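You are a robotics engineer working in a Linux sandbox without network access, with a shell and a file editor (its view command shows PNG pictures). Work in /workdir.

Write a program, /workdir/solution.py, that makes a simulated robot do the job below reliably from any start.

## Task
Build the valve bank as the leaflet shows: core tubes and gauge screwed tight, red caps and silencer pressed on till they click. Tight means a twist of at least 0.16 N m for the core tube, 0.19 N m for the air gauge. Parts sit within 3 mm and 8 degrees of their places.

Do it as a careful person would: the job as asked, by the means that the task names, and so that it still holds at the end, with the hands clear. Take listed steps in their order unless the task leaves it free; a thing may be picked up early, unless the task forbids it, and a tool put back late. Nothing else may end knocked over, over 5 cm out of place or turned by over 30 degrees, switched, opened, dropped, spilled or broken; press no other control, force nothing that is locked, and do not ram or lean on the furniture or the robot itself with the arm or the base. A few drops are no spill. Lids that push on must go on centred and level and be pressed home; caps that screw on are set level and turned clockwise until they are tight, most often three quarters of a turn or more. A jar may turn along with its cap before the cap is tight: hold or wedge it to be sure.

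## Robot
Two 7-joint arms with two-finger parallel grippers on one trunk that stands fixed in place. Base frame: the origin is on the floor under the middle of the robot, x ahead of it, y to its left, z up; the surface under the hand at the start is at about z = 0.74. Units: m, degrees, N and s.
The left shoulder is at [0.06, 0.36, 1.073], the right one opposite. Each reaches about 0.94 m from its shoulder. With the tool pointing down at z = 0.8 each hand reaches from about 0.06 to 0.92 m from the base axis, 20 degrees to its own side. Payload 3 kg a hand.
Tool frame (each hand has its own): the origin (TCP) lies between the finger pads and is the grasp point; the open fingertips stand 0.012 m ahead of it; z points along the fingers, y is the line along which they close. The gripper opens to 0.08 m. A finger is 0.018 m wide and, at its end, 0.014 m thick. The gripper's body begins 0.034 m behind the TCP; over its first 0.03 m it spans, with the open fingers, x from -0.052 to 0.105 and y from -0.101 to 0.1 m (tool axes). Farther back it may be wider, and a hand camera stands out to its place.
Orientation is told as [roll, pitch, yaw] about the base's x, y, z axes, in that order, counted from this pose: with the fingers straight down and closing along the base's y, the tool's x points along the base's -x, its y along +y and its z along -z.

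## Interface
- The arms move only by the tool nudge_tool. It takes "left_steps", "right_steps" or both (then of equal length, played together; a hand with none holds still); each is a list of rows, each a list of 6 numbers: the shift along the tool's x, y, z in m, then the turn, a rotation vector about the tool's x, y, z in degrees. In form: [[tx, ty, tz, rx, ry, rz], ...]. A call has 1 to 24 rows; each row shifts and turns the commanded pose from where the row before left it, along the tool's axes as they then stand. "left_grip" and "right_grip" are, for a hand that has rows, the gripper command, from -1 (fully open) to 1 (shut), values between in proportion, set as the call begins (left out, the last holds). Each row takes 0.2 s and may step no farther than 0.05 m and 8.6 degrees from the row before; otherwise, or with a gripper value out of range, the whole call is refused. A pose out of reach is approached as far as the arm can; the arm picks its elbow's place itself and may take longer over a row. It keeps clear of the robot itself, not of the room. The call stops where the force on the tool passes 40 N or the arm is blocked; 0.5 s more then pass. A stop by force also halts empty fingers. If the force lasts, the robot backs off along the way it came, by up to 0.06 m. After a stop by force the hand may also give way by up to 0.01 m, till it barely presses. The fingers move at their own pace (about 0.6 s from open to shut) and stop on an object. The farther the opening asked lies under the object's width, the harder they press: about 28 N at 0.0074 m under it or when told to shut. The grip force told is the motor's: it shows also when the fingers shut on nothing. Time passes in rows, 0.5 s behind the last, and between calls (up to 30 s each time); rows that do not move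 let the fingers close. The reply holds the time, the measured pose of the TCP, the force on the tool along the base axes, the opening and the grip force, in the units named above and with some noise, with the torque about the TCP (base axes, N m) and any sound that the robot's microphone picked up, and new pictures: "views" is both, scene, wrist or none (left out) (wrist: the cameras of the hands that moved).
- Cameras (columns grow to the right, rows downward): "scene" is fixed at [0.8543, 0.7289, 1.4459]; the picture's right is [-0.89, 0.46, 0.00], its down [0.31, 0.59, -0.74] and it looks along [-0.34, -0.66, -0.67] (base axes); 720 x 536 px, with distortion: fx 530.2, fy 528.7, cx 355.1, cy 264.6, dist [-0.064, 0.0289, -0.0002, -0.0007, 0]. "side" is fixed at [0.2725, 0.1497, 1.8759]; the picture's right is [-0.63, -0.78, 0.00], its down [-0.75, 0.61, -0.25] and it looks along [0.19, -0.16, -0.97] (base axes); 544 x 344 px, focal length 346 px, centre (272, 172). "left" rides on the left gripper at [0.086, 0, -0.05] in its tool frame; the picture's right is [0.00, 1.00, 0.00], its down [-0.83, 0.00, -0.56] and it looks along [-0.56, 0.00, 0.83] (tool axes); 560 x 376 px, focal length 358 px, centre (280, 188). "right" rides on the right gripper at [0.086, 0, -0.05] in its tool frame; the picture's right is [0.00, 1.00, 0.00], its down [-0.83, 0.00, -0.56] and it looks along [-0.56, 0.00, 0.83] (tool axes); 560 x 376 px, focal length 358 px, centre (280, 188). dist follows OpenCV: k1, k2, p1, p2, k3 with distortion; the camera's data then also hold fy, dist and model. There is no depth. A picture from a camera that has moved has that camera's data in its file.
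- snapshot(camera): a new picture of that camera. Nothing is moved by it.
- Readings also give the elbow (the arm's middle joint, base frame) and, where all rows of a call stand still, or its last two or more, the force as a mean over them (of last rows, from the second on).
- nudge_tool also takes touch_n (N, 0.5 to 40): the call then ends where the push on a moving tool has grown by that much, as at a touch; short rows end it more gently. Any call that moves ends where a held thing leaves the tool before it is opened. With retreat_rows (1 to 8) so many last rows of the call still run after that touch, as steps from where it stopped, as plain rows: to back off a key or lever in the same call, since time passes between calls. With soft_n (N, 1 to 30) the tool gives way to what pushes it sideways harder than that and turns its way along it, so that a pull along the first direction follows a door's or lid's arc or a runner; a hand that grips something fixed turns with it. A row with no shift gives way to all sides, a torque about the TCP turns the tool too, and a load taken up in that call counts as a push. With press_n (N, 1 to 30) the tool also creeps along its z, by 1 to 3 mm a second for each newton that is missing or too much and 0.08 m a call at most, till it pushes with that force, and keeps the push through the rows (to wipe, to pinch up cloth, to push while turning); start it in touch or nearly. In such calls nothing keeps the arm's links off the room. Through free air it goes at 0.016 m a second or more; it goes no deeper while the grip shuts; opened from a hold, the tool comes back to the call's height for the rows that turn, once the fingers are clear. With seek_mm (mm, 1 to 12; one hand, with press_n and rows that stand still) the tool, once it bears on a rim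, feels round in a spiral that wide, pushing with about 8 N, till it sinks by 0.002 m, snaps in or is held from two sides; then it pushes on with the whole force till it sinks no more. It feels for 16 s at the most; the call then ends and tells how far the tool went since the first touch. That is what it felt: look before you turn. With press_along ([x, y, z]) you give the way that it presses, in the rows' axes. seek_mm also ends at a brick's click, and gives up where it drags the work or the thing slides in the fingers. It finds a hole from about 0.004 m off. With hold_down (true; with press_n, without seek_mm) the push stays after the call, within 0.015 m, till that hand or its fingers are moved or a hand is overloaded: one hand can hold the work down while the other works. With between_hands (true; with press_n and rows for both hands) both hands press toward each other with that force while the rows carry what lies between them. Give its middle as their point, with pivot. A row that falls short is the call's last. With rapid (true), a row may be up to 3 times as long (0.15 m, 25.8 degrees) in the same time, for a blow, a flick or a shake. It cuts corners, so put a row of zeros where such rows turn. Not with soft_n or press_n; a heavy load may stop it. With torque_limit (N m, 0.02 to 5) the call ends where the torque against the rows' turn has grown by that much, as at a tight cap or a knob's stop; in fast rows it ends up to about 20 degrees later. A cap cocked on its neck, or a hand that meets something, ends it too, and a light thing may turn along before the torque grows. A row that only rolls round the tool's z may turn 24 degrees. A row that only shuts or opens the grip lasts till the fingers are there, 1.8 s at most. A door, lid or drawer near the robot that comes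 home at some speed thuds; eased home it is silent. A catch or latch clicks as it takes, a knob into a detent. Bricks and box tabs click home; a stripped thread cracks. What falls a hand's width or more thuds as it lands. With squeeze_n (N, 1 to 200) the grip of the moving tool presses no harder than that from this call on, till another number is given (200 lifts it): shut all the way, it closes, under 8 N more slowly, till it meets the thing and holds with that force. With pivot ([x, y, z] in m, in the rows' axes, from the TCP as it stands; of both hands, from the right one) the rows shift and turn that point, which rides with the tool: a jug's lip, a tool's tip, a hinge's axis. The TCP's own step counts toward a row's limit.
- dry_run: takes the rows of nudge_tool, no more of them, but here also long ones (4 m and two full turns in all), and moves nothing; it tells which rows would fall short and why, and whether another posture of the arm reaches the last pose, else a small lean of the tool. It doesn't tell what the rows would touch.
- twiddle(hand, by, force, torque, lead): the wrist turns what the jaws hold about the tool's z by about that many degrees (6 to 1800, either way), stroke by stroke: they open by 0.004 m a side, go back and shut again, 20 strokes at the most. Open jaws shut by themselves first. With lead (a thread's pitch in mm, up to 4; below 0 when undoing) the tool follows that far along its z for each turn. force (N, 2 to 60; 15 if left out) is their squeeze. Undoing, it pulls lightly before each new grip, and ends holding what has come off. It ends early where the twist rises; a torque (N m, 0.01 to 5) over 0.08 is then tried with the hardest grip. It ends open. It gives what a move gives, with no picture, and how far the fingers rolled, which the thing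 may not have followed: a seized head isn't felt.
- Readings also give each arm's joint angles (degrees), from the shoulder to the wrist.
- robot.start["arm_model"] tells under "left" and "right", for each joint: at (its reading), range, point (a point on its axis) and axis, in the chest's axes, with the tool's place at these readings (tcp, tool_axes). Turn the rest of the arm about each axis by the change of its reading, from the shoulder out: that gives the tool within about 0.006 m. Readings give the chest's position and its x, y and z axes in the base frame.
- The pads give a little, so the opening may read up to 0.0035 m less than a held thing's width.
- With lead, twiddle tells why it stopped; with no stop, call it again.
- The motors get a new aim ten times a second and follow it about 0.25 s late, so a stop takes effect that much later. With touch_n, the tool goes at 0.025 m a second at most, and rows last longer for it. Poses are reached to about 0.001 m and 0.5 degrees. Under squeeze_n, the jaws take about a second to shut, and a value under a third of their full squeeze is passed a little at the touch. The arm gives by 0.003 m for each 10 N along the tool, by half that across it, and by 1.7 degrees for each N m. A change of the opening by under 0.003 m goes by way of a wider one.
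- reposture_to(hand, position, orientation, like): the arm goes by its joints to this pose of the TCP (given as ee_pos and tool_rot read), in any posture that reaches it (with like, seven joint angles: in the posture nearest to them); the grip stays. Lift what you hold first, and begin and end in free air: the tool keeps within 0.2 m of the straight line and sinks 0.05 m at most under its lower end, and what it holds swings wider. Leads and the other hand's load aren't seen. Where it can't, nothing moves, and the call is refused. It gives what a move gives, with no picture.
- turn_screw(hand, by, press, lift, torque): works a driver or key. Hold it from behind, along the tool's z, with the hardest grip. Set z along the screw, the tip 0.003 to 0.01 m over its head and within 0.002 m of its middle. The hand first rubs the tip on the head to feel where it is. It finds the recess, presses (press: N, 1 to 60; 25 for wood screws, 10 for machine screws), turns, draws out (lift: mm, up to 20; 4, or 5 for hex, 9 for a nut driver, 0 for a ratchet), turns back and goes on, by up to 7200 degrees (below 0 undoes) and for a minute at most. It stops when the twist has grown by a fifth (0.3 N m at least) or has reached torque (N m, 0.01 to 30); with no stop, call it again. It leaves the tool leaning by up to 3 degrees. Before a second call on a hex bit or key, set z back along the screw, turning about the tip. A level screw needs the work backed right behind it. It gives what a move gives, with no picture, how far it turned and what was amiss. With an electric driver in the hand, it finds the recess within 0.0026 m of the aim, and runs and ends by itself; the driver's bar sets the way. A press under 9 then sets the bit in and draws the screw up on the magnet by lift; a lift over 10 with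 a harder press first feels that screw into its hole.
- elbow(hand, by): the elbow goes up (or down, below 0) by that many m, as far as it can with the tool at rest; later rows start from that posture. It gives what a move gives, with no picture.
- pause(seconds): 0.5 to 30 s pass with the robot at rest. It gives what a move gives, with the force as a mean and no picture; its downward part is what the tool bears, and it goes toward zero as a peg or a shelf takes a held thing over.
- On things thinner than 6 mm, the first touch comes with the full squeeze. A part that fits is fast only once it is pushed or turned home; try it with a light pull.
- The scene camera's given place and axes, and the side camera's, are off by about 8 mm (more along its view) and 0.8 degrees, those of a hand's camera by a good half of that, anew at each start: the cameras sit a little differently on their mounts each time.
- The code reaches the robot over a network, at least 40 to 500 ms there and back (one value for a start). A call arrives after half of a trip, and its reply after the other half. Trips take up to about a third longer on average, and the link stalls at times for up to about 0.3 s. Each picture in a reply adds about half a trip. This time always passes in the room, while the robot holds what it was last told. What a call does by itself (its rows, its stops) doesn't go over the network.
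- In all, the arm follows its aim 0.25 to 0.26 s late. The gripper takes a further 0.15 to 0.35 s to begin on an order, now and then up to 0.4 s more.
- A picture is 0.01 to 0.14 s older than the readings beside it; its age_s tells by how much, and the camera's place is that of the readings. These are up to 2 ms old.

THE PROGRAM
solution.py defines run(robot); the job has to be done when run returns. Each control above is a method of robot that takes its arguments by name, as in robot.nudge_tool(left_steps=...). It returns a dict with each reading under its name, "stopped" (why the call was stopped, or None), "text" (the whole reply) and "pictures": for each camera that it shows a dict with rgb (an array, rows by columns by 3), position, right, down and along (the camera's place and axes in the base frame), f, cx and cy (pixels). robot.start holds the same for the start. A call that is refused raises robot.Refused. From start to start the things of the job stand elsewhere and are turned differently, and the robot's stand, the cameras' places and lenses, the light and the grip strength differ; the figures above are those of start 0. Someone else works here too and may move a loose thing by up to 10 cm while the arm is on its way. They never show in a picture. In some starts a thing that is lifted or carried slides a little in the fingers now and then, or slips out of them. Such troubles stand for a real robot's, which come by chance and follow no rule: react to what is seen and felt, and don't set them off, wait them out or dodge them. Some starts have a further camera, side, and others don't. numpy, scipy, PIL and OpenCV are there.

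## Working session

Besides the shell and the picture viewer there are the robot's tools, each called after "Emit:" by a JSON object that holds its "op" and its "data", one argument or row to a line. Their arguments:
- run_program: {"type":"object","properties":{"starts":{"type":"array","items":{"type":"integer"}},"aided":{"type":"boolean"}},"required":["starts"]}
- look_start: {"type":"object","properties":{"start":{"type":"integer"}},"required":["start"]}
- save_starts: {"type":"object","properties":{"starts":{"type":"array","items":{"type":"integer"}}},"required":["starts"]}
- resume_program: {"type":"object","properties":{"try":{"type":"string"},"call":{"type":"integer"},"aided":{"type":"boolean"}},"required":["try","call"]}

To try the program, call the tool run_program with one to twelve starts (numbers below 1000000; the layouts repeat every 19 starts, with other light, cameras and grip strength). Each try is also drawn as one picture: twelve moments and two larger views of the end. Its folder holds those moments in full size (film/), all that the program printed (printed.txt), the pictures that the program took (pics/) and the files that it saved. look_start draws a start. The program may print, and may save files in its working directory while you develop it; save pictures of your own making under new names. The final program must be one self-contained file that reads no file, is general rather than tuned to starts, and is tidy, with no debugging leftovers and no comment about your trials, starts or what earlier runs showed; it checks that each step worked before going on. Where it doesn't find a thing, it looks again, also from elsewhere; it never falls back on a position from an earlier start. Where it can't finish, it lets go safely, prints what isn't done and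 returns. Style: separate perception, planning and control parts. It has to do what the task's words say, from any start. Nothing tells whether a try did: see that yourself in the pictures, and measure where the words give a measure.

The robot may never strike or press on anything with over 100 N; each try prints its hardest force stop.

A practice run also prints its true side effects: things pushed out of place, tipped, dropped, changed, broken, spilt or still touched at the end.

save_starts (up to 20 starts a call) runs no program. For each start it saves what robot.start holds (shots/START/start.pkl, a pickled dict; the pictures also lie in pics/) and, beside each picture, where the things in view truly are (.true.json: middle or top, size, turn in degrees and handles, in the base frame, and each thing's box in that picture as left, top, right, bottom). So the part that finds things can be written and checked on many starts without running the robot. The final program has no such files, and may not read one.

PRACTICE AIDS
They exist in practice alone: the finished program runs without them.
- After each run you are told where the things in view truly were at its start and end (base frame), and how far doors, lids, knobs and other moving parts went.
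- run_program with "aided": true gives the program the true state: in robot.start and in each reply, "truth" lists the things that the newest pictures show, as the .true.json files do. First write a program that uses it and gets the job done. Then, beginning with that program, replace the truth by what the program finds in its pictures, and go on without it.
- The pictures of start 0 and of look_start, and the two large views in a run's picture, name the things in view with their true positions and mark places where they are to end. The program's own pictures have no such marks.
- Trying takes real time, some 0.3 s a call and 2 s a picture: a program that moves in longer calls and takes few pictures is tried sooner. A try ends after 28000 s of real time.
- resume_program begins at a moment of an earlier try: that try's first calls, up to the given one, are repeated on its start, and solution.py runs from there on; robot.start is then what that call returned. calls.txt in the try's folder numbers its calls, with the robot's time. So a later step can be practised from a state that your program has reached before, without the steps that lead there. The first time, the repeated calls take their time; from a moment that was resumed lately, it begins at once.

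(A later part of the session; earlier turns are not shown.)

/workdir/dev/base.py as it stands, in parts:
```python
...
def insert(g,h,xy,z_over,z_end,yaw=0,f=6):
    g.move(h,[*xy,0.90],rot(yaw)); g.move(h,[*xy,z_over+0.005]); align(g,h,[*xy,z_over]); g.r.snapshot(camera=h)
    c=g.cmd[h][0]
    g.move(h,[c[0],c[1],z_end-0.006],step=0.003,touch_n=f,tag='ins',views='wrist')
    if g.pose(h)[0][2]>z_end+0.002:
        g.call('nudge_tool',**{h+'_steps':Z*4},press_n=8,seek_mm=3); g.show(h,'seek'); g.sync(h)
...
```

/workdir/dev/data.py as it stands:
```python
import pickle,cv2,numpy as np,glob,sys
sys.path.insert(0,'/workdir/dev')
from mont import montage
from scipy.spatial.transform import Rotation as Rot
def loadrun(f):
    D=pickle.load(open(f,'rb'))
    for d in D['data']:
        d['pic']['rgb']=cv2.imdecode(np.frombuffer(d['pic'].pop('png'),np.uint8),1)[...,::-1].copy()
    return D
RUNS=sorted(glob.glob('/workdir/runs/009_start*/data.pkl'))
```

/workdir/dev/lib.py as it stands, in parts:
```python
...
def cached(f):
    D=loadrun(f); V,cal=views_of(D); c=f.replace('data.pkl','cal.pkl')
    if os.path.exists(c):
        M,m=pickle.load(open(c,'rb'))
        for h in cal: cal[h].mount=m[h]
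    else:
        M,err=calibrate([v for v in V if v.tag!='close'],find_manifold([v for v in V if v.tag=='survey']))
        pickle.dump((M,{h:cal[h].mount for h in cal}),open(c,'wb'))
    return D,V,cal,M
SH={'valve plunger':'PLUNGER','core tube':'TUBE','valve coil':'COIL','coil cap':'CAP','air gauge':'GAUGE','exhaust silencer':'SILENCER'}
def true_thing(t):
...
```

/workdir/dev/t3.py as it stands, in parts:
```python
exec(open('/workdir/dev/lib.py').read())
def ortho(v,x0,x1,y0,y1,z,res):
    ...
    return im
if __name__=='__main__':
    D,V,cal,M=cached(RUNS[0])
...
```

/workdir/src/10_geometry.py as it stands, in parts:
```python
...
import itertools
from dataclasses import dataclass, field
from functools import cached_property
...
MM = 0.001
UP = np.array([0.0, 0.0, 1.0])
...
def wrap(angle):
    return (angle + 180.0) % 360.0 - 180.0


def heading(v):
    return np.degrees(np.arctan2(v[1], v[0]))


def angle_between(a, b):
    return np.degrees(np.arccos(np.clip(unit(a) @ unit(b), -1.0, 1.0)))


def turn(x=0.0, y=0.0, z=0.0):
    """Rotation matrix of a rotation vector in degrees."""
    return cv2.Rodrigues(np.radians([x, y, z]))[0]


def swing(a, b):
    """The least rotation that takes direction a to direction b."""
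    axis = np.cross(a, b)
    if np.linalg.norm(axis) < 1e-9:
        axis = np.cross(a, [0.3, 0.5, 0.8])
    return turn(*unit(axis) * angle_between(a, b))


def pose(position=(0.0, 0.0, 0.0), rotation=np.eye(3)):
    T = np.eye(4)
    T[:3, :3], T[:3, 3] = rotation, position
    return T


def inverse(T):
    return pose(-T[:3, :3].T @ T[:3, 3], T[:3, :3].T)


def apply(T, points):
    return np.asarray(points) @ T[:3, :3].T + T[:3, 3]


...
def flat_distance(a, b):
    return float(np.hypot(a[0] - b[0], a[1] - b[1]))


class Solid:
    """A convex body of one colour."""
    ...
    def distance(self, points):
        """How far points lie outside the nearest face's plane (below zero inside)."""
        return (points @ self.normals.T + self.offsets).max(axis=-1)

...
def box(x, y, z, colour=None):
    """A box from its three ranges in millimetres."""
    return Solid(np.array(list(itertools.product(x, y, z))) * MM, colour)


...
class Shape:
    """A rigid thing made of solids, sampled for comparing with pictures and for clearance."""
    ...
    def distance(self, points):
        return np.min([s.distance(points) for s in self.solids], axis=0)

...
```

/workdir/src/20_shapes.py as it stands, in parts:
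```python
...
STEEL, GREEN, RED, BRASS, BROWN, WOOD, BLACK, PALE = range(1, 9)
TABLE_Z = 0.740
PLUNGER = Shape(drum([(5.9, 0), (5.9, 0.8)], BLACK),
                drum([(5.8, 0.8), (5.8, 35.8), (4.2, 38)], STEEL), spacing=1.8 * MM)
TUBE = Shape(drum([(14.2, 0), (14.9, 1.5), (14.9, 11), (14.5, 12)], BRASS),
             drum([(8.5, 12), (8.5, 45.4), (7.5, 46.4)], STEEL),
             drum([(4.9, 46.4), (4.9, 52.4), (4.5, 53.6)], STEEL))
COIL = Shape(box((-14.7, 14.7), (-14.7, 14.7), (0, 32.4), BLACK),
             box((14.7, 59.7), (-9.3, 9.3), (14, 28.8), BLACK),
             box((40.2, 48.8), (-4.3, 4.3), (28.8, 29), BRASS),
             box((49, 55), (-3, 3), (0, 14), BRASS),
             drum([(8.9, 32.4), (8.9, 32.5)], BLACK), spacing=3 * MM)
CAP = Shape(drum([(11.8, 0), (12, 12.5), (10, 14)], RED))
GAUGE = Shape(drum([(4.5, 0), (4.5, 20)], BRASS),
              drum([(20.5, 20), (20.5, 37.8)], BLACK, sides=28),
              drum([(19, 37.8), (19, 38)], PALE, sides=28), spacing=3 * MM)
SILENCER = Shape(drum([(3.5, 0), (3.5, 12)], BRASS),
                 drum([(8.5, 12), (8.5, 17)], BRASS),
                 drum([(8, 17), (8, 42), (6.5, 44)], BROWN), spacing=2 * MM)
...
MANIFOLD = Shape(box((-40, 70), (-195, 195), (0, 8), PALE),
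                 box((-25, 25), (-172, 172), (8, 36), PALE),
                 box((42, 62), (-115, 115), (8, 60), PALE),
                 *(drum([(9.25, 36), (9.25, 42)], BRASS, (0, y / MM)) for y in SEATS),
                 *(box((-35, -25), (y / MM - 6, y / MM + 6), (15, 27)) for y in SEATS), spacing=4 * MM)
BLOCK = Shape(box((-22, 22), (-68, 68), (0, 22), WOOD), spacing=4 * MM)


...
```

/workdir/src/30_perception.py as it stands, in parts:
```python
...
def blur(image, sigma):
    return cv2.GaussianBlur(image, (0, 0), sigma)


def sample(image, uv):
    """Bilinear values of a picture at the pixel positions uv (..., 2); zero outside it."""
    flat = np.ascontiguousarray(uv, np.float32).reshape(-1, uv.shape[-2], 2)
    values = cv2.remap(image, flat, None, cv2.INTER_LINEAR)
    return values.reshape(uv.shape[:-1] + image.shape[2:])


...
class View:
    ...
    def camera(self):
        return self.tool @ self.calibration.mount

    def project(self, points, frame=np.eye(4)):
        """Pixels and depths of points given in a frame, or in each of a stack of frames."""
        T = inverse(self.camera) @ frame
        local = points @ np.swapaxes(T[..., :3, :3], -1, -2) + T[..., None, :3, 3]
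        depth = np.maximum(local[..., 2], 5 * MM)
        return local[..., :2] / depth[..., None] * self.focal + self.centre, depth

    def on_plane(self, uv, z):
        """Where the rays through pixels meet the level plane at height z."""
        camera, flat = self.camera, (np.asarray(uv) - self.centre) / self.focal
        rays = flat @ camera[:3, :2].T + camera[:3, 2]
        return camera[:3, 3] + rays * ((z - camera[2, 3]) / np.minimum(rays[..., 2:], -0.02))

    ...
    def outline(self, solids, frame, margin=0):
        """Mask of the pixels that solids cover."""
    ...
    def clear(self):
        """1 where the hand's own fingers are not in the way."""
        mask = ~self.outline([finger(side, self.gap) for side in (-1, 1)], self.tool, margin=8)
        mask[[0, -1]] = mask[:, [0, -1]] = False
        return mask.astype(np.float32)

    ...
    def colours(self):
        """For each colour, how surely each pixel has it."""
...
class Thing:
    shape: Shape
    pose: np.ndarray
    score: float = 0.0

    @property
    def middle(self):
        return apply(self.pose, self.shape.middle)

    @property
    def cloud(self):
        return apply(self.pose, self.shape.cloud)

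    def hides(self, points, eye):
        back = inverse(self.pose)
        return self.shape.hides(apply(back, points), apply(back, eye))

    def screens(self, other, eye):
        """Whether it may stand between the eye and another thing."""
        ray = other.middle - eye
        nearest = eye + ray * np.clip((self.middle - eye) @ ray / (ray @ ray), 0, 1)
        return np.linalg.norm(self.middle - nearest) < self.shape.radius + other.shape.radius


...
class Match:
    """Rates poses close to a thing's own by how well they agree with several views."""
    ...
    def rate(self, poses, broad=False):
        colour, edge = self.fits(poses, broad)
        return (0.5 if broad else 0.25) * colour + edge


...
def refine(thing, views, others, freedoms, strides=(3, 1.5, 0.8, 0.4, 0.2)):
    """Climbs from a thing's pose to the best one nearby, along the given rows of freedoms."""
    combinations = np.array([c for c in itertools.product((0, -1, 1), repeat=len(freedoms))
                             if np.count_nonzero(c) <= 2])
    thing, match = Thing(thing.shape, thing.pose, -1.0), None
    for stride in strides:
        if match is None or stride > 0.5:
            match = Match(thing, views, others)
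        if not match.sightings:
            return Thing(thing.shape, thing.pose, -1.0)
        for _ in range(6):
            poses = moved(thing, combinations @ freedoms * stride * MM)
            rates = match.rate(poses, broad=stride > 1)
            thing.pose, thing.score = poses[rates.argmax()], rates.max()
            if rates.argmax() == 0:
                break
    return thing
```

View /workdir/view/m8.png

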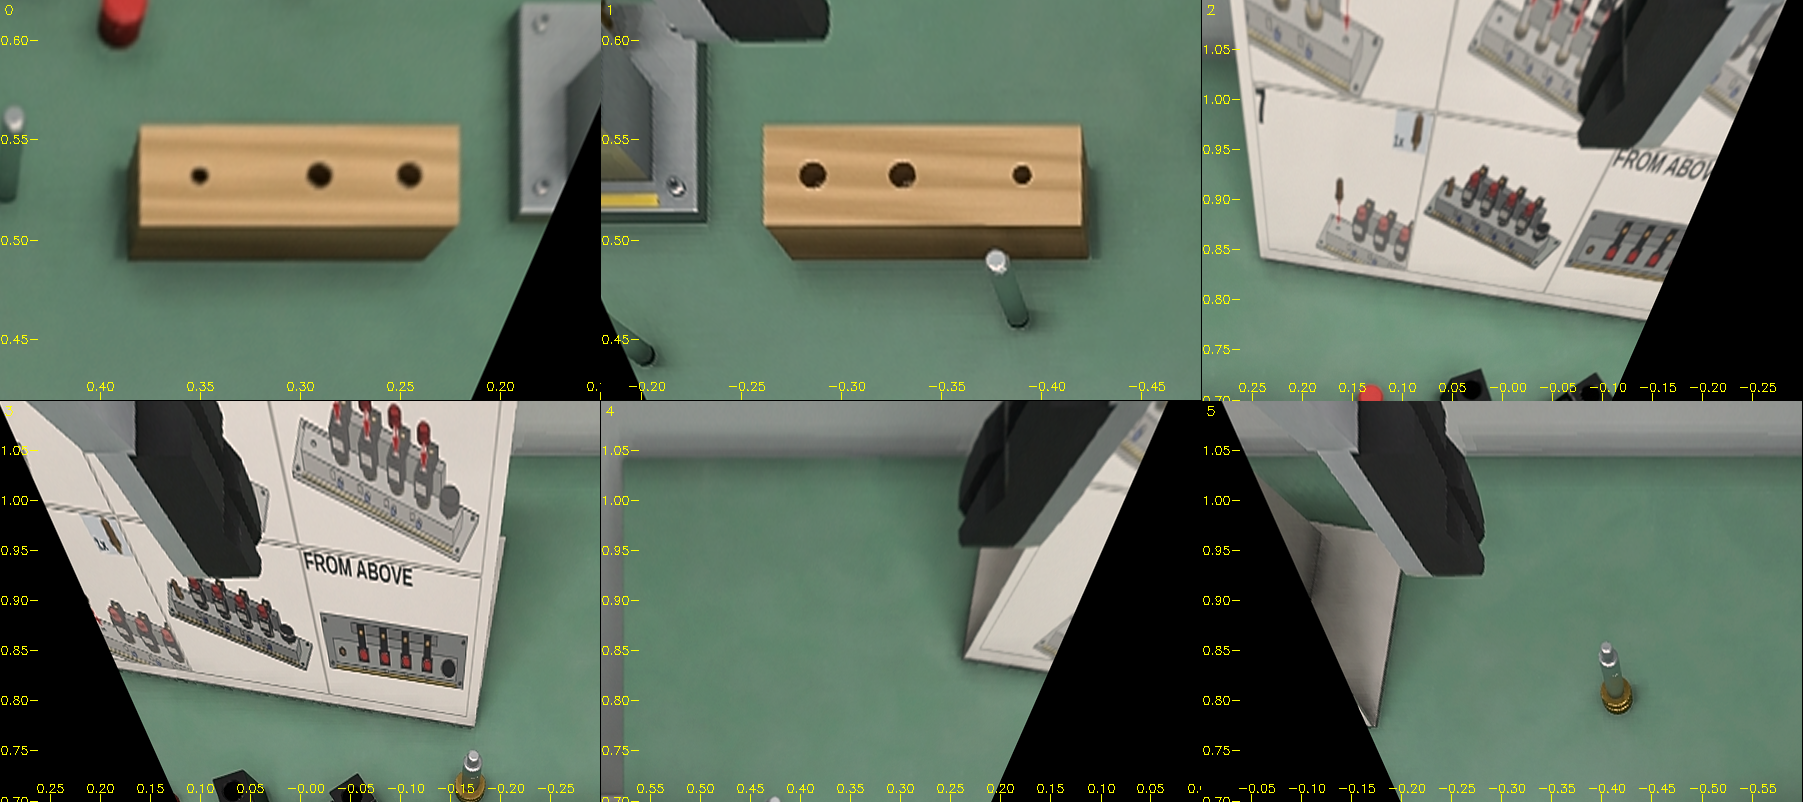

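```bash
cd /workdir; python3 - <<'E'
s=open('src/20_shapes.py').read()
s=s.replace('''BLOCK = Shape(box((-22, 22), (-68, 68), (0, 22), WOOD), spacing=4 * MM)
''','''BLOCK = Shape(box((-25, 25), (-80, 80), (0, 22), WOOD), spacing=4 * MM)
LEAFLET = Shape(Solid(np.array([(x + back, y, z) for x, z in ((0, 0), (152, 252)) for back in (0, 5)
                                for y in (-210, 210)]) * MM, PALE),
                box((5, 200), (-210, 210), (0, 4)), spacing=10 * MM)


def tipped(angle):
    """The direction in a round part that is up when its axis leans by the angle."""
    return np.sin(np.radians(angle)), 0.0, np.cos(np.radians(angle))


@dataclass(frozen=True, eq=False)
class Kind:
    """A kind of part. rests lists the directions in it that can be up, the right way first."""
    name: str
    shape: Shape
    count: int
    telltale: int
    rests: tuple
    round: bool = True


PLUNGERS = Kind("plunger", PLUNGER, 4, STEEL, (tipped(0), tipped(90), tipped(180)))
TUBES = Kind("core tube", TUBE, 4, BRASS, (tipped(0), tipped(100), tipped(90)))
GAUGES = Kind("gauge", GAUGE, 1, BLACK, (tipped(0), tipped(51), tipped(90), tipped(180)))
COILS = Kind("coil", COIL, 4, BLACK, ((0, 0, 1), (0, 1, 0), (0, -1, 0), (0, 0, -1), (1, 0, 0)), round=False)
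CAPS = Kind("cap", CAP, 4, RED, (tipped(0), tipped(180), tipped(90)))
SILENCERS = Kind("silencer", SILENCER, 1, BROWN, (tipped(0), tipped(90), tipped(180)))
KINDS = (COILS, GAUGES, CAPS, TUBES, SILENCERS, PLUNGERS)
''')
open('src/20_shapes.py','w').write(s)
s=open('src/30_perception.py').read()
s=s.replace('''    score: float = 0.0

''','''    kind: Kind = None
    score: float = 0.0

''')
s=s.replace("thing, match = Thing(thing.shape, thing.pose, -1.0), None","thing, match = replace(thing, score=-1.0), None")
s=s.replace("return Thing(thing.shape, thing.pose, -1.0)","return replace(thing, score=-1.0)")
s=s.replace('''    def screens(self''','''    def depth_in(self, other):
        """How deeply it cuts into another thing; below zero if it doesn't."""
        return -other.shape.distance(apply(inverse(other.pose), self.cloud)).min()

    def screens(self''')
s+='''

CELL = 2 * MM
MAP_CORNER = np.array([0.1, -0.9])
MAP_SIZE = (600, 900)
SLIDE, SLIDE_AND_TURN = np.eye(6)[[0, 1]], np.eye(6)[[0, 1, 5]]


def cell_of(points):
    cells = np.clip(((points[..., :2] - MAP_CORNER) / CELL).round().astype(int), 0, np.array(MAP_SIZE) - 1)
    return cells[..., 0], cells[..., 1]


def colour_map(views, colour, z):
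    """A map of the level plane at z: the most that any view shows of a colour there."""
    cells = np.dstack([*np.indices(MAP_SIZE) * CELL + MAP_CORNER[:, None, None], np.full(MAP_SIZE, z)])
    maps = []
    for view in views:
        uv, depth = view.project(cells)
        maps.append(sample(view.colours[colour] * view.clear, uv) * (depth > 0.02))
    return np.max(maps, axis=0)


def place_of(cells):
    """Points of the table from (column, row) positions in a map."""
    return np.insert(np.asarray(cells, float)[..., ::-1] * CELL + MAP_CORNER, 2, TABLE_Z, axis=-1)


class Scene:
    """What is known of the table and the things on it."""

    def __init__(self, manifold, views):
        self.manifold = Thing(MANIFOLD, manifold)
        self.loose, self.fitted = [], []
        green = cv2.morphologyEx(np.uint8(colour_map(views, GREEN, TABLE_Z) > 0.7), cv2.MORPH_OPEN, np.ones((7, 7)))
        _, labels, stats, _ = cv2.connectedComponentsWithStats(green)
        wide = np.flatnonzero(stats[1:, cv2.CC_STAT_AREA] * CELL ** 2 > 0.02) + 1
        rim = cv2.convexHull(cv2.findNonZero(np.uint8(np.isin(labels, wide))))
        self.inland = cv2.distanceTransform(cv2.fillConvexPoly(np.zeros_like(green), rim, 1), cv2.DIST_L2, 5) * CELL
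        self.far_edge = place_of(rim[:, 0])[:, 0].max()
        self.leaflets = self.find_leaflet(green, views)
        self.blocks = self.find_blocks(views)
        self.heights = np.full(MAP_SIZE, TABLE_Z)
        for thing in [self.manifold, *self.blocks]:
            for solid in thing.shape.solids:
                corners = apply(thing.pose, solid.corners)
                footprint = cv2.convexHull(np.column_stack(cell_of(corners)[::-1]).astype(np.int32))
                cv2.fillConvexPoly(self.heights, footprint, corners[:, 2].max())

    @property
    def fixtures(self):
        return [self.manifold, *self.blocks, *self.leaflets, *self.fitted]

    @property
    def things(self):
        return self.fixtures + self.loose

    def find_leaflet(self, green, views):
        """The leaflet is a wide patch of the table that is never seen green, with green around it."""
        front, side = np.linspace(-0.2, 0.2, 21), np.linspace(0.01, 0.09, 5)
        around = np.array([(-0.012, y, 0) for y in front] + [(x, y, 0) for x in side for y in (-0.222, 0.222)])
        within = np.array([(0.012, y, 0) for y in front] + [(x, y, 0) for x in side for y in (-0.198, 0.198)])
        offsets = np.array(list(itertools.product(np.arange(0.08, 0.45, 0.008), np.arange(-0.4, 0.4, 0.008), [0])))
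        spots = (self.manifold.pose[:3, 3] + offsets)[:, None]
        best, guess = 0.5, None
        for yaw in range(-30, 31, 2):
            R = turn(z=yaw)
            contrast = (green[cell_of(spots + around @ R.T)].mean(axis=1)
                        - green[cell_of(spots + within @ R.T)].mean(axis=1))
            contrast *= self.inland[cell_of(spots[:, 0])] > 0.03
            if contrast.max() > best:
                best, guess = contrast.max(), pose(spots[contrast.argmax(), 0], R)
        return [] if guess is None else [refine(Thing(LEAFLET, guess), views, [], SLIDE_AND_TURN, (6, 3, 1.5, 0.8))]

    def find_blocks(self, views):
        wood = np.uint8(colour_map(views, WOOD, TABLE_Z + 0.022) * (1 - colour_map(views, GREEN, TABLE_Z + 0.022)) > 0.5)
        wood = cv2.morphologyEx(wood, cv2.MORPH_CLOSE, np.ones((7, 7))) * (self.inland > 0)
        wood = cv2.morphologyEx(wood, cv2.MORPH_OPEN, np.ones((9, 9)))
        blocks = []
        for contour in cv2.findContours(wood, cv2.RETR_EXTERNAL, cv2.CHAIN_APPROX_SIMPLE)[0]:
            if 0.004 < cv2.contourArea(contour) * CELL ** 2 < 0.016:
                corners = place_of(cv2.boxPoints(cv2.minAreaRect(contour)))
                long_side = max(corners[1] - corners[0], corners[2] - corners[1], key=np.linalg.norm)
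                guess = Thing(BLOCK, pose(corners.mean(axis=0), turn(z=heading(long_side) - 90)))
                blocks.append(refine(guess, views, [], SLIDE_AND_TURN, (6, 3, 1.5, 0.8)))
        return [block for block in blocks if block.score > 0.3]

    def resting(self, kind, rotation, spots):
        """Poses of a part that lies so, with its middle over each of the spots."""
        corners = (kind.shape.corners - kind.shape.middle) @ rotation.T
        poses = np.tile(pose(rotation=rotation), (len(spots), 1, 1))
        poses[:, :2, 3] = spots[:, :2]
        poses[:, 2, 3] = self.heights[cell_of(spots)] - corners[:, 2].min()
        poses[:, :3, 3] -= rotation @ kind.shape.middle
        return poses

    def search(self, kind, up, spot, views, others):
        """The best fit of a part with the given side up, within some 20 mm of a spot."""
        steps = np.arange(-6, 7) * min(3.5 * MM, kind.shape.radius / 7)
        spots = spot + np.array(list(itertools.product(steps, steps, [0])))
        turns = not kind.round or abs(up[2]) < 0.99
        guesses = []
        for yaw in range(0, 360, 15) if turns else [0]:
            poses = self.resting(kind, turn(z=yaw) @ swing(np.array(up, float), UP), spots)
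            lowest = poses[:, 2, 3] < poses[:, 2, 3].min() + 10 * MM
            probe = np.flatnonzero(lowest)[np.linalg.norm(spots[lowest] - spot, axis=1).argmin()]
            match = Match(Thing(kind.shape, poses[probe]), views, others, most=3)
            if match.sightings:
                rates = match.rate(poses, broad=True)
                guesses.append(Thing(kind.shape, poses[rates.argmax()], kind, rates.max()))
        guesses = sorted(guesses, key=lambda guess: -guess.score)[:3]
        fits = [refine(guess, views, others, SLIDE_AND_TURN if turns else SLIDE) for guess in guesses
                if guess.score > max(0.3, guesses[0].score - 0.15)]
        return [fit for fit in fits if all(fit.depth_in(other) < 3 * MM for other in others
                                           if np.linalg.norm(fit.middle - other.middle)
                                           < fit.shape.radius + other.shape.radius)]

    def identify(self, kinds, spot, views, others):
        """The part of those kinds that fits best near a spot; other rests are tried if upright fits badly."""
        fits = [fit for kind in kinds for fit in self.search(kind, kind.rests[0], spot, views, others)]
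        if max((fit.score for fit in fits), default=0) < SURE:
            fits += [fit for kind in kinds for up in kind.rests[1:]
                     for fit in self.search(kind, up, spot, views, others)]
        return max(fits, key=lambda fit: fit.score, default=None)

    def traces(self, colour, views):
        """Blobs of a colour that no known thing accounts for, the largest first: (view, pixel, spot)."""
        found = []
        for view in views:
            mask = view.colours[colour] * view.clear
            for thing in self.things:
                if colour != RED or thing.kind is CAPS or thing.shape is LEAFLET:
                    mask = mask * ~view.outline(thing.shape.solids, thing.pose, margin=3)
            scale = view.focal / (view.camera[2, 3] - TABLE_Z) * 0.8
            density = blur(mask, (3 if colour == STEEL else 5) * MM * scale)
            peaks = (density == cv2.dilate(density, np.ones((9, 9)))) & (density > 0.3)
            uv = np.argwhere(peaks)[:, ::-1]
            spots = view.on_plane(uv, TABLE_Z + 0.02)
            found += [(density[v, u], view, (u, v), spot) for (u, v), spot in zip(uv, spots)
                      if self.inland[cell_of(spot)] > 8 * MM and np.linalg.norm(spot - view.camera[:3, 3]) < 0.55]
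        return [trace[1:] for trace in sorted(found, key=lambda trace: -trace[0])]

    def discover(self, views):
        """Adds the parts that the views show and that are not known yet."""
        for colour in (BLACK, RED, BRASS, BROWN, STEEL):
            kinds = [kind for kind in KINDS if kind.telltale == colour or {kind.telltale, colour} == {BRASS, BROWN}]
            tried = []
            for view, (u, v), spot in self.traces(colour, views):
                if any(flat_distance(spot, other) < 15 * MM for other in tried) or any(
                        view.outline(part.shape.solids, part.pose, margin=2)[v, u] for part in self.loose
                        if flat_distance(spot, part.middle) < 0.08):
                    continue
                tried.append(spot)
                part = self.identify(kinds, spot, views, self.things)
                DEBUG(colour, spot, part)
                if part and part.score > LIKELY:
                    self.loose.append(part)


SURE, LIKELY = 0.66, 0.5
'''
open('src/30_perception.py','w').write(s)
s=open('src/10_geometry.py').read().replace("import dataclass, field","import dataclass, field, replace"); open('src/10_geometry.py','w').write(s)
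E
cat > dev/t4.py <<'E'
exec(open('/workdir/dev/lib.py').read())
import time
NAME={'valve plunger':'plunger','core tube':'core tube','valve coil':'coil','coil cap':'cap','air gauge':'gauge','exhaust silencer':'silencer'}
fails=[]
def DEBUG(colour,spot,part):
    if not part or part.score<=LIKELY: fails.append((colour,spot[:2].round(2).tolist(),part and round(float(part.score),2)))
def tilt(p): return round(angle_between(p.pose[:3,2],UP))
if __name__=='__main__':
  for k in map(int,sys.argv[1:]):
    f=RUNS[k]; D,V,cal,M=cached(f); W=[v for v in V if v.tag!='close']; t=time.time(); fails.clear()
    sc=Scene(M,[v for v in W if v.tag=='survey']); t1=time.time()-t; sc.discover(W)
    print(f[-20:-9],round(t1,1),round(time.time()-t,1),'far',round(sc.far_edge,3),[(apply(inverse(M),b.pose[:3,3])[:2].round(3).tolist(),round(wrap(heading(b.pose[:,0]))),round(float(b.score),2)) for b in sc.leaflets+sc.blocks])
    truth=list(V[0].truth); out={}
    for p in sc.loose:
        m=[t for t in truth if NAME[t['name']]==p.kind.name and flat_distance(t['centre'],p.middle)<0.01]
        if m: truth.remove(m[0]); out.setdefault(p.kind.name,[]).append('%.2f/%.1f'%(p.score,flat_distance(m[0]['centre'],p.middle)*1000)+('t%d'%tilt(p) if tilt(p) else ''))
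        else: out.setdefault(p.kind.name,[]).append('?%.2f@%s t%d'%(p.score,p.middle.round(3),tilt(p)))
    print('  ',out); print('   missed',[(t['name'],t['centre']) for t in truth]); print('   fails',len(fails),fails[:14])
    pickle.dump([(p.kind.name,p.pose) for p in sc.loose],open(f.replace('data.pkl','found.pkl'),'wb'))
E
python3 dev/t4.py 0 1 2 3 > /tmp/a.txt 2>&1 & python3 dev/t4.py 4 5 6 7 8 > /tmp/b.txt 2>&1; wait; cat /tmp/a.txt /tmp/b.txt
```

```text
009_start19 10.3 40.7 far 1.044 [([0.241, 0.053], -9, 1.15), ([-0.035, 0.32], 0, 1.03), ([-0.035, -0.32], 0, 1.06)]
   {'coil': ['0.84/0.4', '0.89/0.2', '0.81/1.0', '0.89/0.4'], 'gauge': ['?0.95@[ 0.626 -0.169  0.767] t0'], 'cap': ['0.93/1.1', '1.01/0.8', '0.98/0.6', '0.98/0.9'], 'silencer': ['?0.62@[0.663 0.29  0.762] t0'], 'core tube': ['0.75/0.6', '0.81/0.6', '0.80/0.5', '0.82/0.1'], 'plunger': ['0.89/0.8', '1.02/0.6', '0.72/0.4', '?0.52@[ 0.451 -0.062  0.746] t90', '?0.71@[ 0.54  -0.015  0.754] t90', '?0.65@[ 0.669 -0.035  0.746] t90']}
   missed [('valve plunger', [0.477, -0.382, 0.759])]
   fails 8 [(1, [0.47, 0.06], None), (1, [0.66, -0.06], None), (1, [0.45, -0.04], None), (1, [0.65, 0.05], -1.0), (1, [0.52, -0.09], None), (1, [0.44, -0.05], None), (1, [0.52, -0.08], 0.16), (1, [0.59, -0.43], None)]
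009_start21 3.1 22.9 far 1.046 [([0.223, 0.044], -10, 1.2), ([-0.035, 0.32], 0, 1.02), ([-0.035, -0.32], 0, 1.04)]
   {'coil': ['0.83/0.1', '0.76/0.8', '0.89/0.4', '0.79/0.1'], 'gauge': ['?0.96@[ 0.68  -0.501  0.759] t0'], 'cap': ['0.98/0.2', '0.96/0.8', '0.92/0.5', '0.94/0.7'], 'core tube': ['0.76/0.2', '0.81/0.3', '0.73/0.7', '0.72/0.7'], 'silencer': ['?0.69@[0.679 0.151 0.762] t0'], 'plunger': ['0.74/0.5', '0.88/0.6', '0.90/0.5', '0.79/1.2', '?0.69@[ 0.702 -0.07   0.746] t90', '?0.66@[0.42  0.29  0.746] t90', '?0.50@[ 0.539 -0.046  0.773] t90', '?0.74@[0.705 0.289 0.746] t90', '?0.72@[ 0.54  -0.015  0.754] t90']}
   missed []
   fails 6 [(1, [0.52, -0.08], None), (1, [0.59, -0.43], None), (1, [0.58, -0.45], None), (1, [0.58, -0.36], None), (1, [0.58, -0.38], None), (1, [0.54, -0.5], 0.47)]
009_start24 2.9 28.9 far 1.044 [([0.232, -0.064], -12, -1.0), ([-0.035, 0.32], 0, 0.98), ([-0.035, -0.32], 0, 1.07)]
   {'coil': ['0.64/0.6', '0.83/0.4', '0.87/0.3', '0.74/0.1'], 'gauge': ['?0.98@[ 0.732 -0.418  0.759] t0'], 'cap': ['0.99/0.8', '0.90/0.8', '0.93/0.1', '0.97/0.7'], 'core tube': ['0.81/0.4', '0.76/0.7', '0.68/0.7', '0.73/0.5'], 'silencer': ['?0.69@[0.727 0.186 0.762] t0'], 'plunger': ['0.62/0.7', '0.90/0.8', '0.82/0.7', '?0.64@[0.833 0.104 0.746] t90', '0.82/0.4', '?0.62@[0.846 0.115 0.759] t0', '?0.53@[0.823 0.049 0.746] t90', '?0.66@[0.68  0.105 0.746] t90']}
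   missed []
   fails 7 [(1, [0.8, 0.02], 0.48), (1, [0.52, -0.08], None), (1, [0.58, -0.37], None), (1, [0.58, -0.39], None), (1, [0.59, -0.44], None), (1, [0.68, -0.27], None), (1, [0.52, -0.04], 0.31)]
009_start27 2.9 23.8 far 1.044 [([0.22, 0.005], 5, 1.18), ([-0.035, 0.32], -1, 1.06), ([-0.035, -0.32], 0, 1.08)]
   {'coil': ['0.83/0.6', '0.86/0.1', '0.84/0.5', '0.84/0.5'], 'gauge': ['?0.96@[ 0.634 -0.426  0.759] t0'], 'cap': ['1.04/0.6', '1.00/0.6', '0.95/0.5', '0.99/0.4'], 'core tube': ['0.85/0.8', '0.88/0.3', '0.79/0.2', '0.75/0.2'], 'silencer': ['?0.64@[0.725 0.217 0.762] t0'], 'plunger': ['0.91/0.2', '0.97/0.3', '0.94/0.4', '?0.78@[0.4   0.239 0.746] t90', '?0.53@[0.774 0.283 0.746] t90', '?0.63@[0.393 0.251 0.746] t90']}
   missed [('valve plunger', [0.607, -0.04, 0.767])]
   fails 6 [(1, [0.86, 0.33], 0.21), (1, [0.63, -0.05], 0.41), (1, [0.52, 0.12], 0.3), (1, [0.52, 0.06], 0.19), (1, [0.52, 0.15], 0.27), (1, [0.6, -0.34], None)]
009_start29 10.3 50.7 far 1.124 [([0.232, 0.096], 0, -1.0), ([-0.035, 0.32], 0, 1.09), ([-0.16, -0.225], 1, 1.06)]
   {'coil': ['0.83/0.4', '0.89/0.8', '0.71/0.7', '0.80/1.0'], 'gauge': ['?0.92@[ 0.453 -0.11   0.76 ] t90'], 'cap': ['0.96/0.5', '1.01/0.5', '0.99/0.6', '0.95/0.2'], 'core tube': ['0.76/0.3', '0.78/0.2', '0.75/0.1', '0.81/0.3'], 'silencer': ['?0.69@[0.687 0.492 0.762] t0'], 'plunger': ['0.87/0.3', '0.95/0.2', '0.77/0.5', '0.81/0.4', '?0.68@[ 0.792 -0.017  0.746] t90', '?0.73@[0.905 0.325 0.746] t90']}
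   missed []
   fails 9 [(7, [0.36, 0.02], None), (7, [0.36, 0.04], None), (1, [0.36, 0.2], None), (1, [0.36, 0.01], None), (1, [0.36, 0.04], None), (1, [0.36, -0.17], None), (1, [0.36, -0.14], None), (1, [0.77, -0.01], None), (1, [0.58, -0.13], None)]
009_start32 3.3 38.2 far 1.094 [([0.208, -0.072], 0, -1.0), ([-0.035, 0.321], 0, 1.07), ([-0.035, -0.32], 0, 1.09)]
   {'coil': ['0.78/0.2', '0.80/0.1', '0.84/0.5', '0.83/0.5'], 'gauge': ['?1.00@[ 0.74  -0.386  0.759] t0'], 'cap': ['0.99/0.2', '0.91/0.1', '0.91/0.8', '0.99/0.3'], 'core tube': ['0.79/0.6', '0.84/0.4', '0.69/0.8', '0.75/0.6'], 'silencer': ['?0.65@[0.836 0.486 0.762] t0'], 'plunger': ['0.84/0.5', '0.60/1.3t90', '0.91/0.7', '0.78/1.1']}
   missed []
   fails 14 [(7, [0.3, 0.08], None), (7, [0.3, 0.06], None), (3, [0.32, 0.67], None), (1, [0.31, -0.09], 0.49), (1, [0.31, -0.11], None), (1, [0.31, 0.1], None), (1, [0.31, 0.06], None), (1, [0.67, -0.12], 0.5), (1, [0.57, 0.02], None), (1, [0.63, -0.36], None), (1, [0.57, 0.06], 0.44), (1, [0.57, 0.04], None), (1, [0.57, 0.12], 0.47), (1, [0.57, 0.15], None)]
009_start34 2.5 28.6 far 1.044 [([0.232, 0.056], 6, -1.0), ([-0.035, 0.32], 0, 1.07), ([-0.034, -0.32], 0, 1.03)]
   {'coil': ['0.66/1.2', '0.77/0.9', '0.85/0.9', '0.80/0.1'], 'gauge': ['?0.91@[ 0.636 -0.43   0.759] t0'], 'cap': ['0.91/0.4', '0.93/0.6', '0.96/0.7', '0.92/0.0'], 'silencer': ['?0.65@[0.68  0.077 0.762] t0'], 'core tube': ['0.84/0.6', '0.81/0.9', '0.78/0.9', '0.77/0.6'], 'plunger': ['0.79/0.8', '0.70/0.9', '0.93/0.1', '?0.62@[0.825 0.204 0.746] t90', '?0.72@[0.775 0.181 0.746] t90', '0.86/0.8', '?0.66@[0.97  0.229 0.759] t0', '?0.66@[0.864 0.21  0.746] t90', '?0.54@[0.416 0.25  0.746] t90']}
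   missed []
   fails 3 [(1, [0.35, 0.0], None), (1, [0.39, -0.01], 0.24), (1, [0.59, -0.44], None)]
009_start36 2.8 172.1 far 1.126 [([0.24, -0.056], 6, -1.0), ([-0.035, 0.32], 0, 1.01), ([-0.035, -0.32], 0, 1.04)]
   {'coil': ['0.84/0.5', '0.76/0.9', '0.77/1.0', '0.77/0.2'], 'gauge': ['?0.99@[ 0.664 -0.227  0.759] t0'], 'cap': ['0.99/0.5', '0.90/0.2', '0.84/0.7', '0.96/0.3'], 'silencer': ['?0.59@[0.771 0.36  0.762] t0'], 'core tube': ['0.72/0.3', '0.77/0.3', '0.78/0.2', '0.61/0.6'], 'plunger': ['0.82/0.3', '0.76/0.8', '0.79/0.7', '?0.85@[ 0.599 -0.027  0.759] t0', '?0.82@[ 0.742 -0.02   0.746] t90', '?0.60@[0.77  0.233 0.746] t90', '?0.70@[0.896 0.124 0.746] t90', '?0.51@[ 0.639 -0.002  0.773] t90', '?0.60@[0.96  0.145 0.746] t90', '?0.73@[1.013 0.149 0.746] t90']}
   missed [('valve plunger', [0.566, -0.286, 0.759])]
   fails 91 [(7, [0.31, 0.04], None), (7, [0.32, 0.25], 0.34), (7, [0.3, -0.06], None), (7, [0.32, 0.26], 0.3), (7, [0.32, -0.31], None), (7, [0.36, -0.03], None), (7, [0.32, 0.07], None), (7, [0.32, -0.06], None), (7, [0.32, -0.34], None), (7, [0.32, -0.27], 0.27), (7, [0.31, 0.0], None), (7, [0.36, -0.08], None), (7, [0.31, -0.01], None), (7, [0.35, -0.24], None)]
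009_start37 2.3 27.6 far 1.044 [([0.241, 0.055], 5, 1.17), ([-0.008, -0.323], -1, 1.06), ([-0.035, 0.32], 0, 1.1)]
   {'coil': ['0.84/0.6', '0.89/0.4', '0.77/0.9', '0.81/0.7'], 'gauge': ['?0.99@[ 0.543 -0.337  0.759] t0'], 'cap': ['0.99/0.2', '0.98/0.5', '0.78/0.5', '0.52/2.0t180'], 'core tube': ['0.79/0.6', '0.83/0.4', '0.66/0.6', '0.70/0.3'], 'silencer': ['?0.65@[0.668 0.104 0.762] t0'], 'plunger': ['0.86/0.2', '0.75/0.3', '0.91/0.5', '?0.61@[ 0.696 -0.092  0.746] t90']}
   missed [('valve plunger', [0.812, -0.485, 0.759])]
   fails 12 [(1, [0.59, -0.49], None), (1, [0.59, -0.46], None), (1, [0.66, 0.4], 0.2), (1, [0.75, -0.33], 0.26), (1, [0.59, -0.51], None), (1, [0.59, -0.42], None), (1, [0.66, -0.26], -0.06), (1, [0.6, -0.53], None), (1, [0.67, -0.25], 0.31), (1, [0.59, -0.4], None), (1, [0.59, -0.34], None), (1, [0.52, -0.18], None)]
```

```bash
cd /workdir; ls; wc -l src/* dev/*.py
```

```text
dev
pics
runs
shots
solution.py
src
start0
view
  181 src/10_geometry.py
   71 src/20_shapes.py
  466 src/30_perception.py
   33 src/40_planning.py
   88 src/50_control.py
   28 dev/ba1.py
   17 dev/ba2.py
   97 dev/base.py
   69 dev/c1.py
   29 dev/colstat.py
   10 dev/data.py
   37 dev/dims.py
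   16 dev/e1.py
   24 dev/e2.py
   39 dev/e3.py
   17 dev/e4.py
   61 dev/e5.py
   33 dev/geo.py
   38 dev/lib.py
   14 dev/mont.py
   15 dev/o1.py
   20 dev/o2.py
    6 dev/t1.py
   18 dev/t2.py
   20 dev/t3.py
   19 dev/t4.py
   47 dev/x1.py
   33 dev/xlib.py
 1546 total
```

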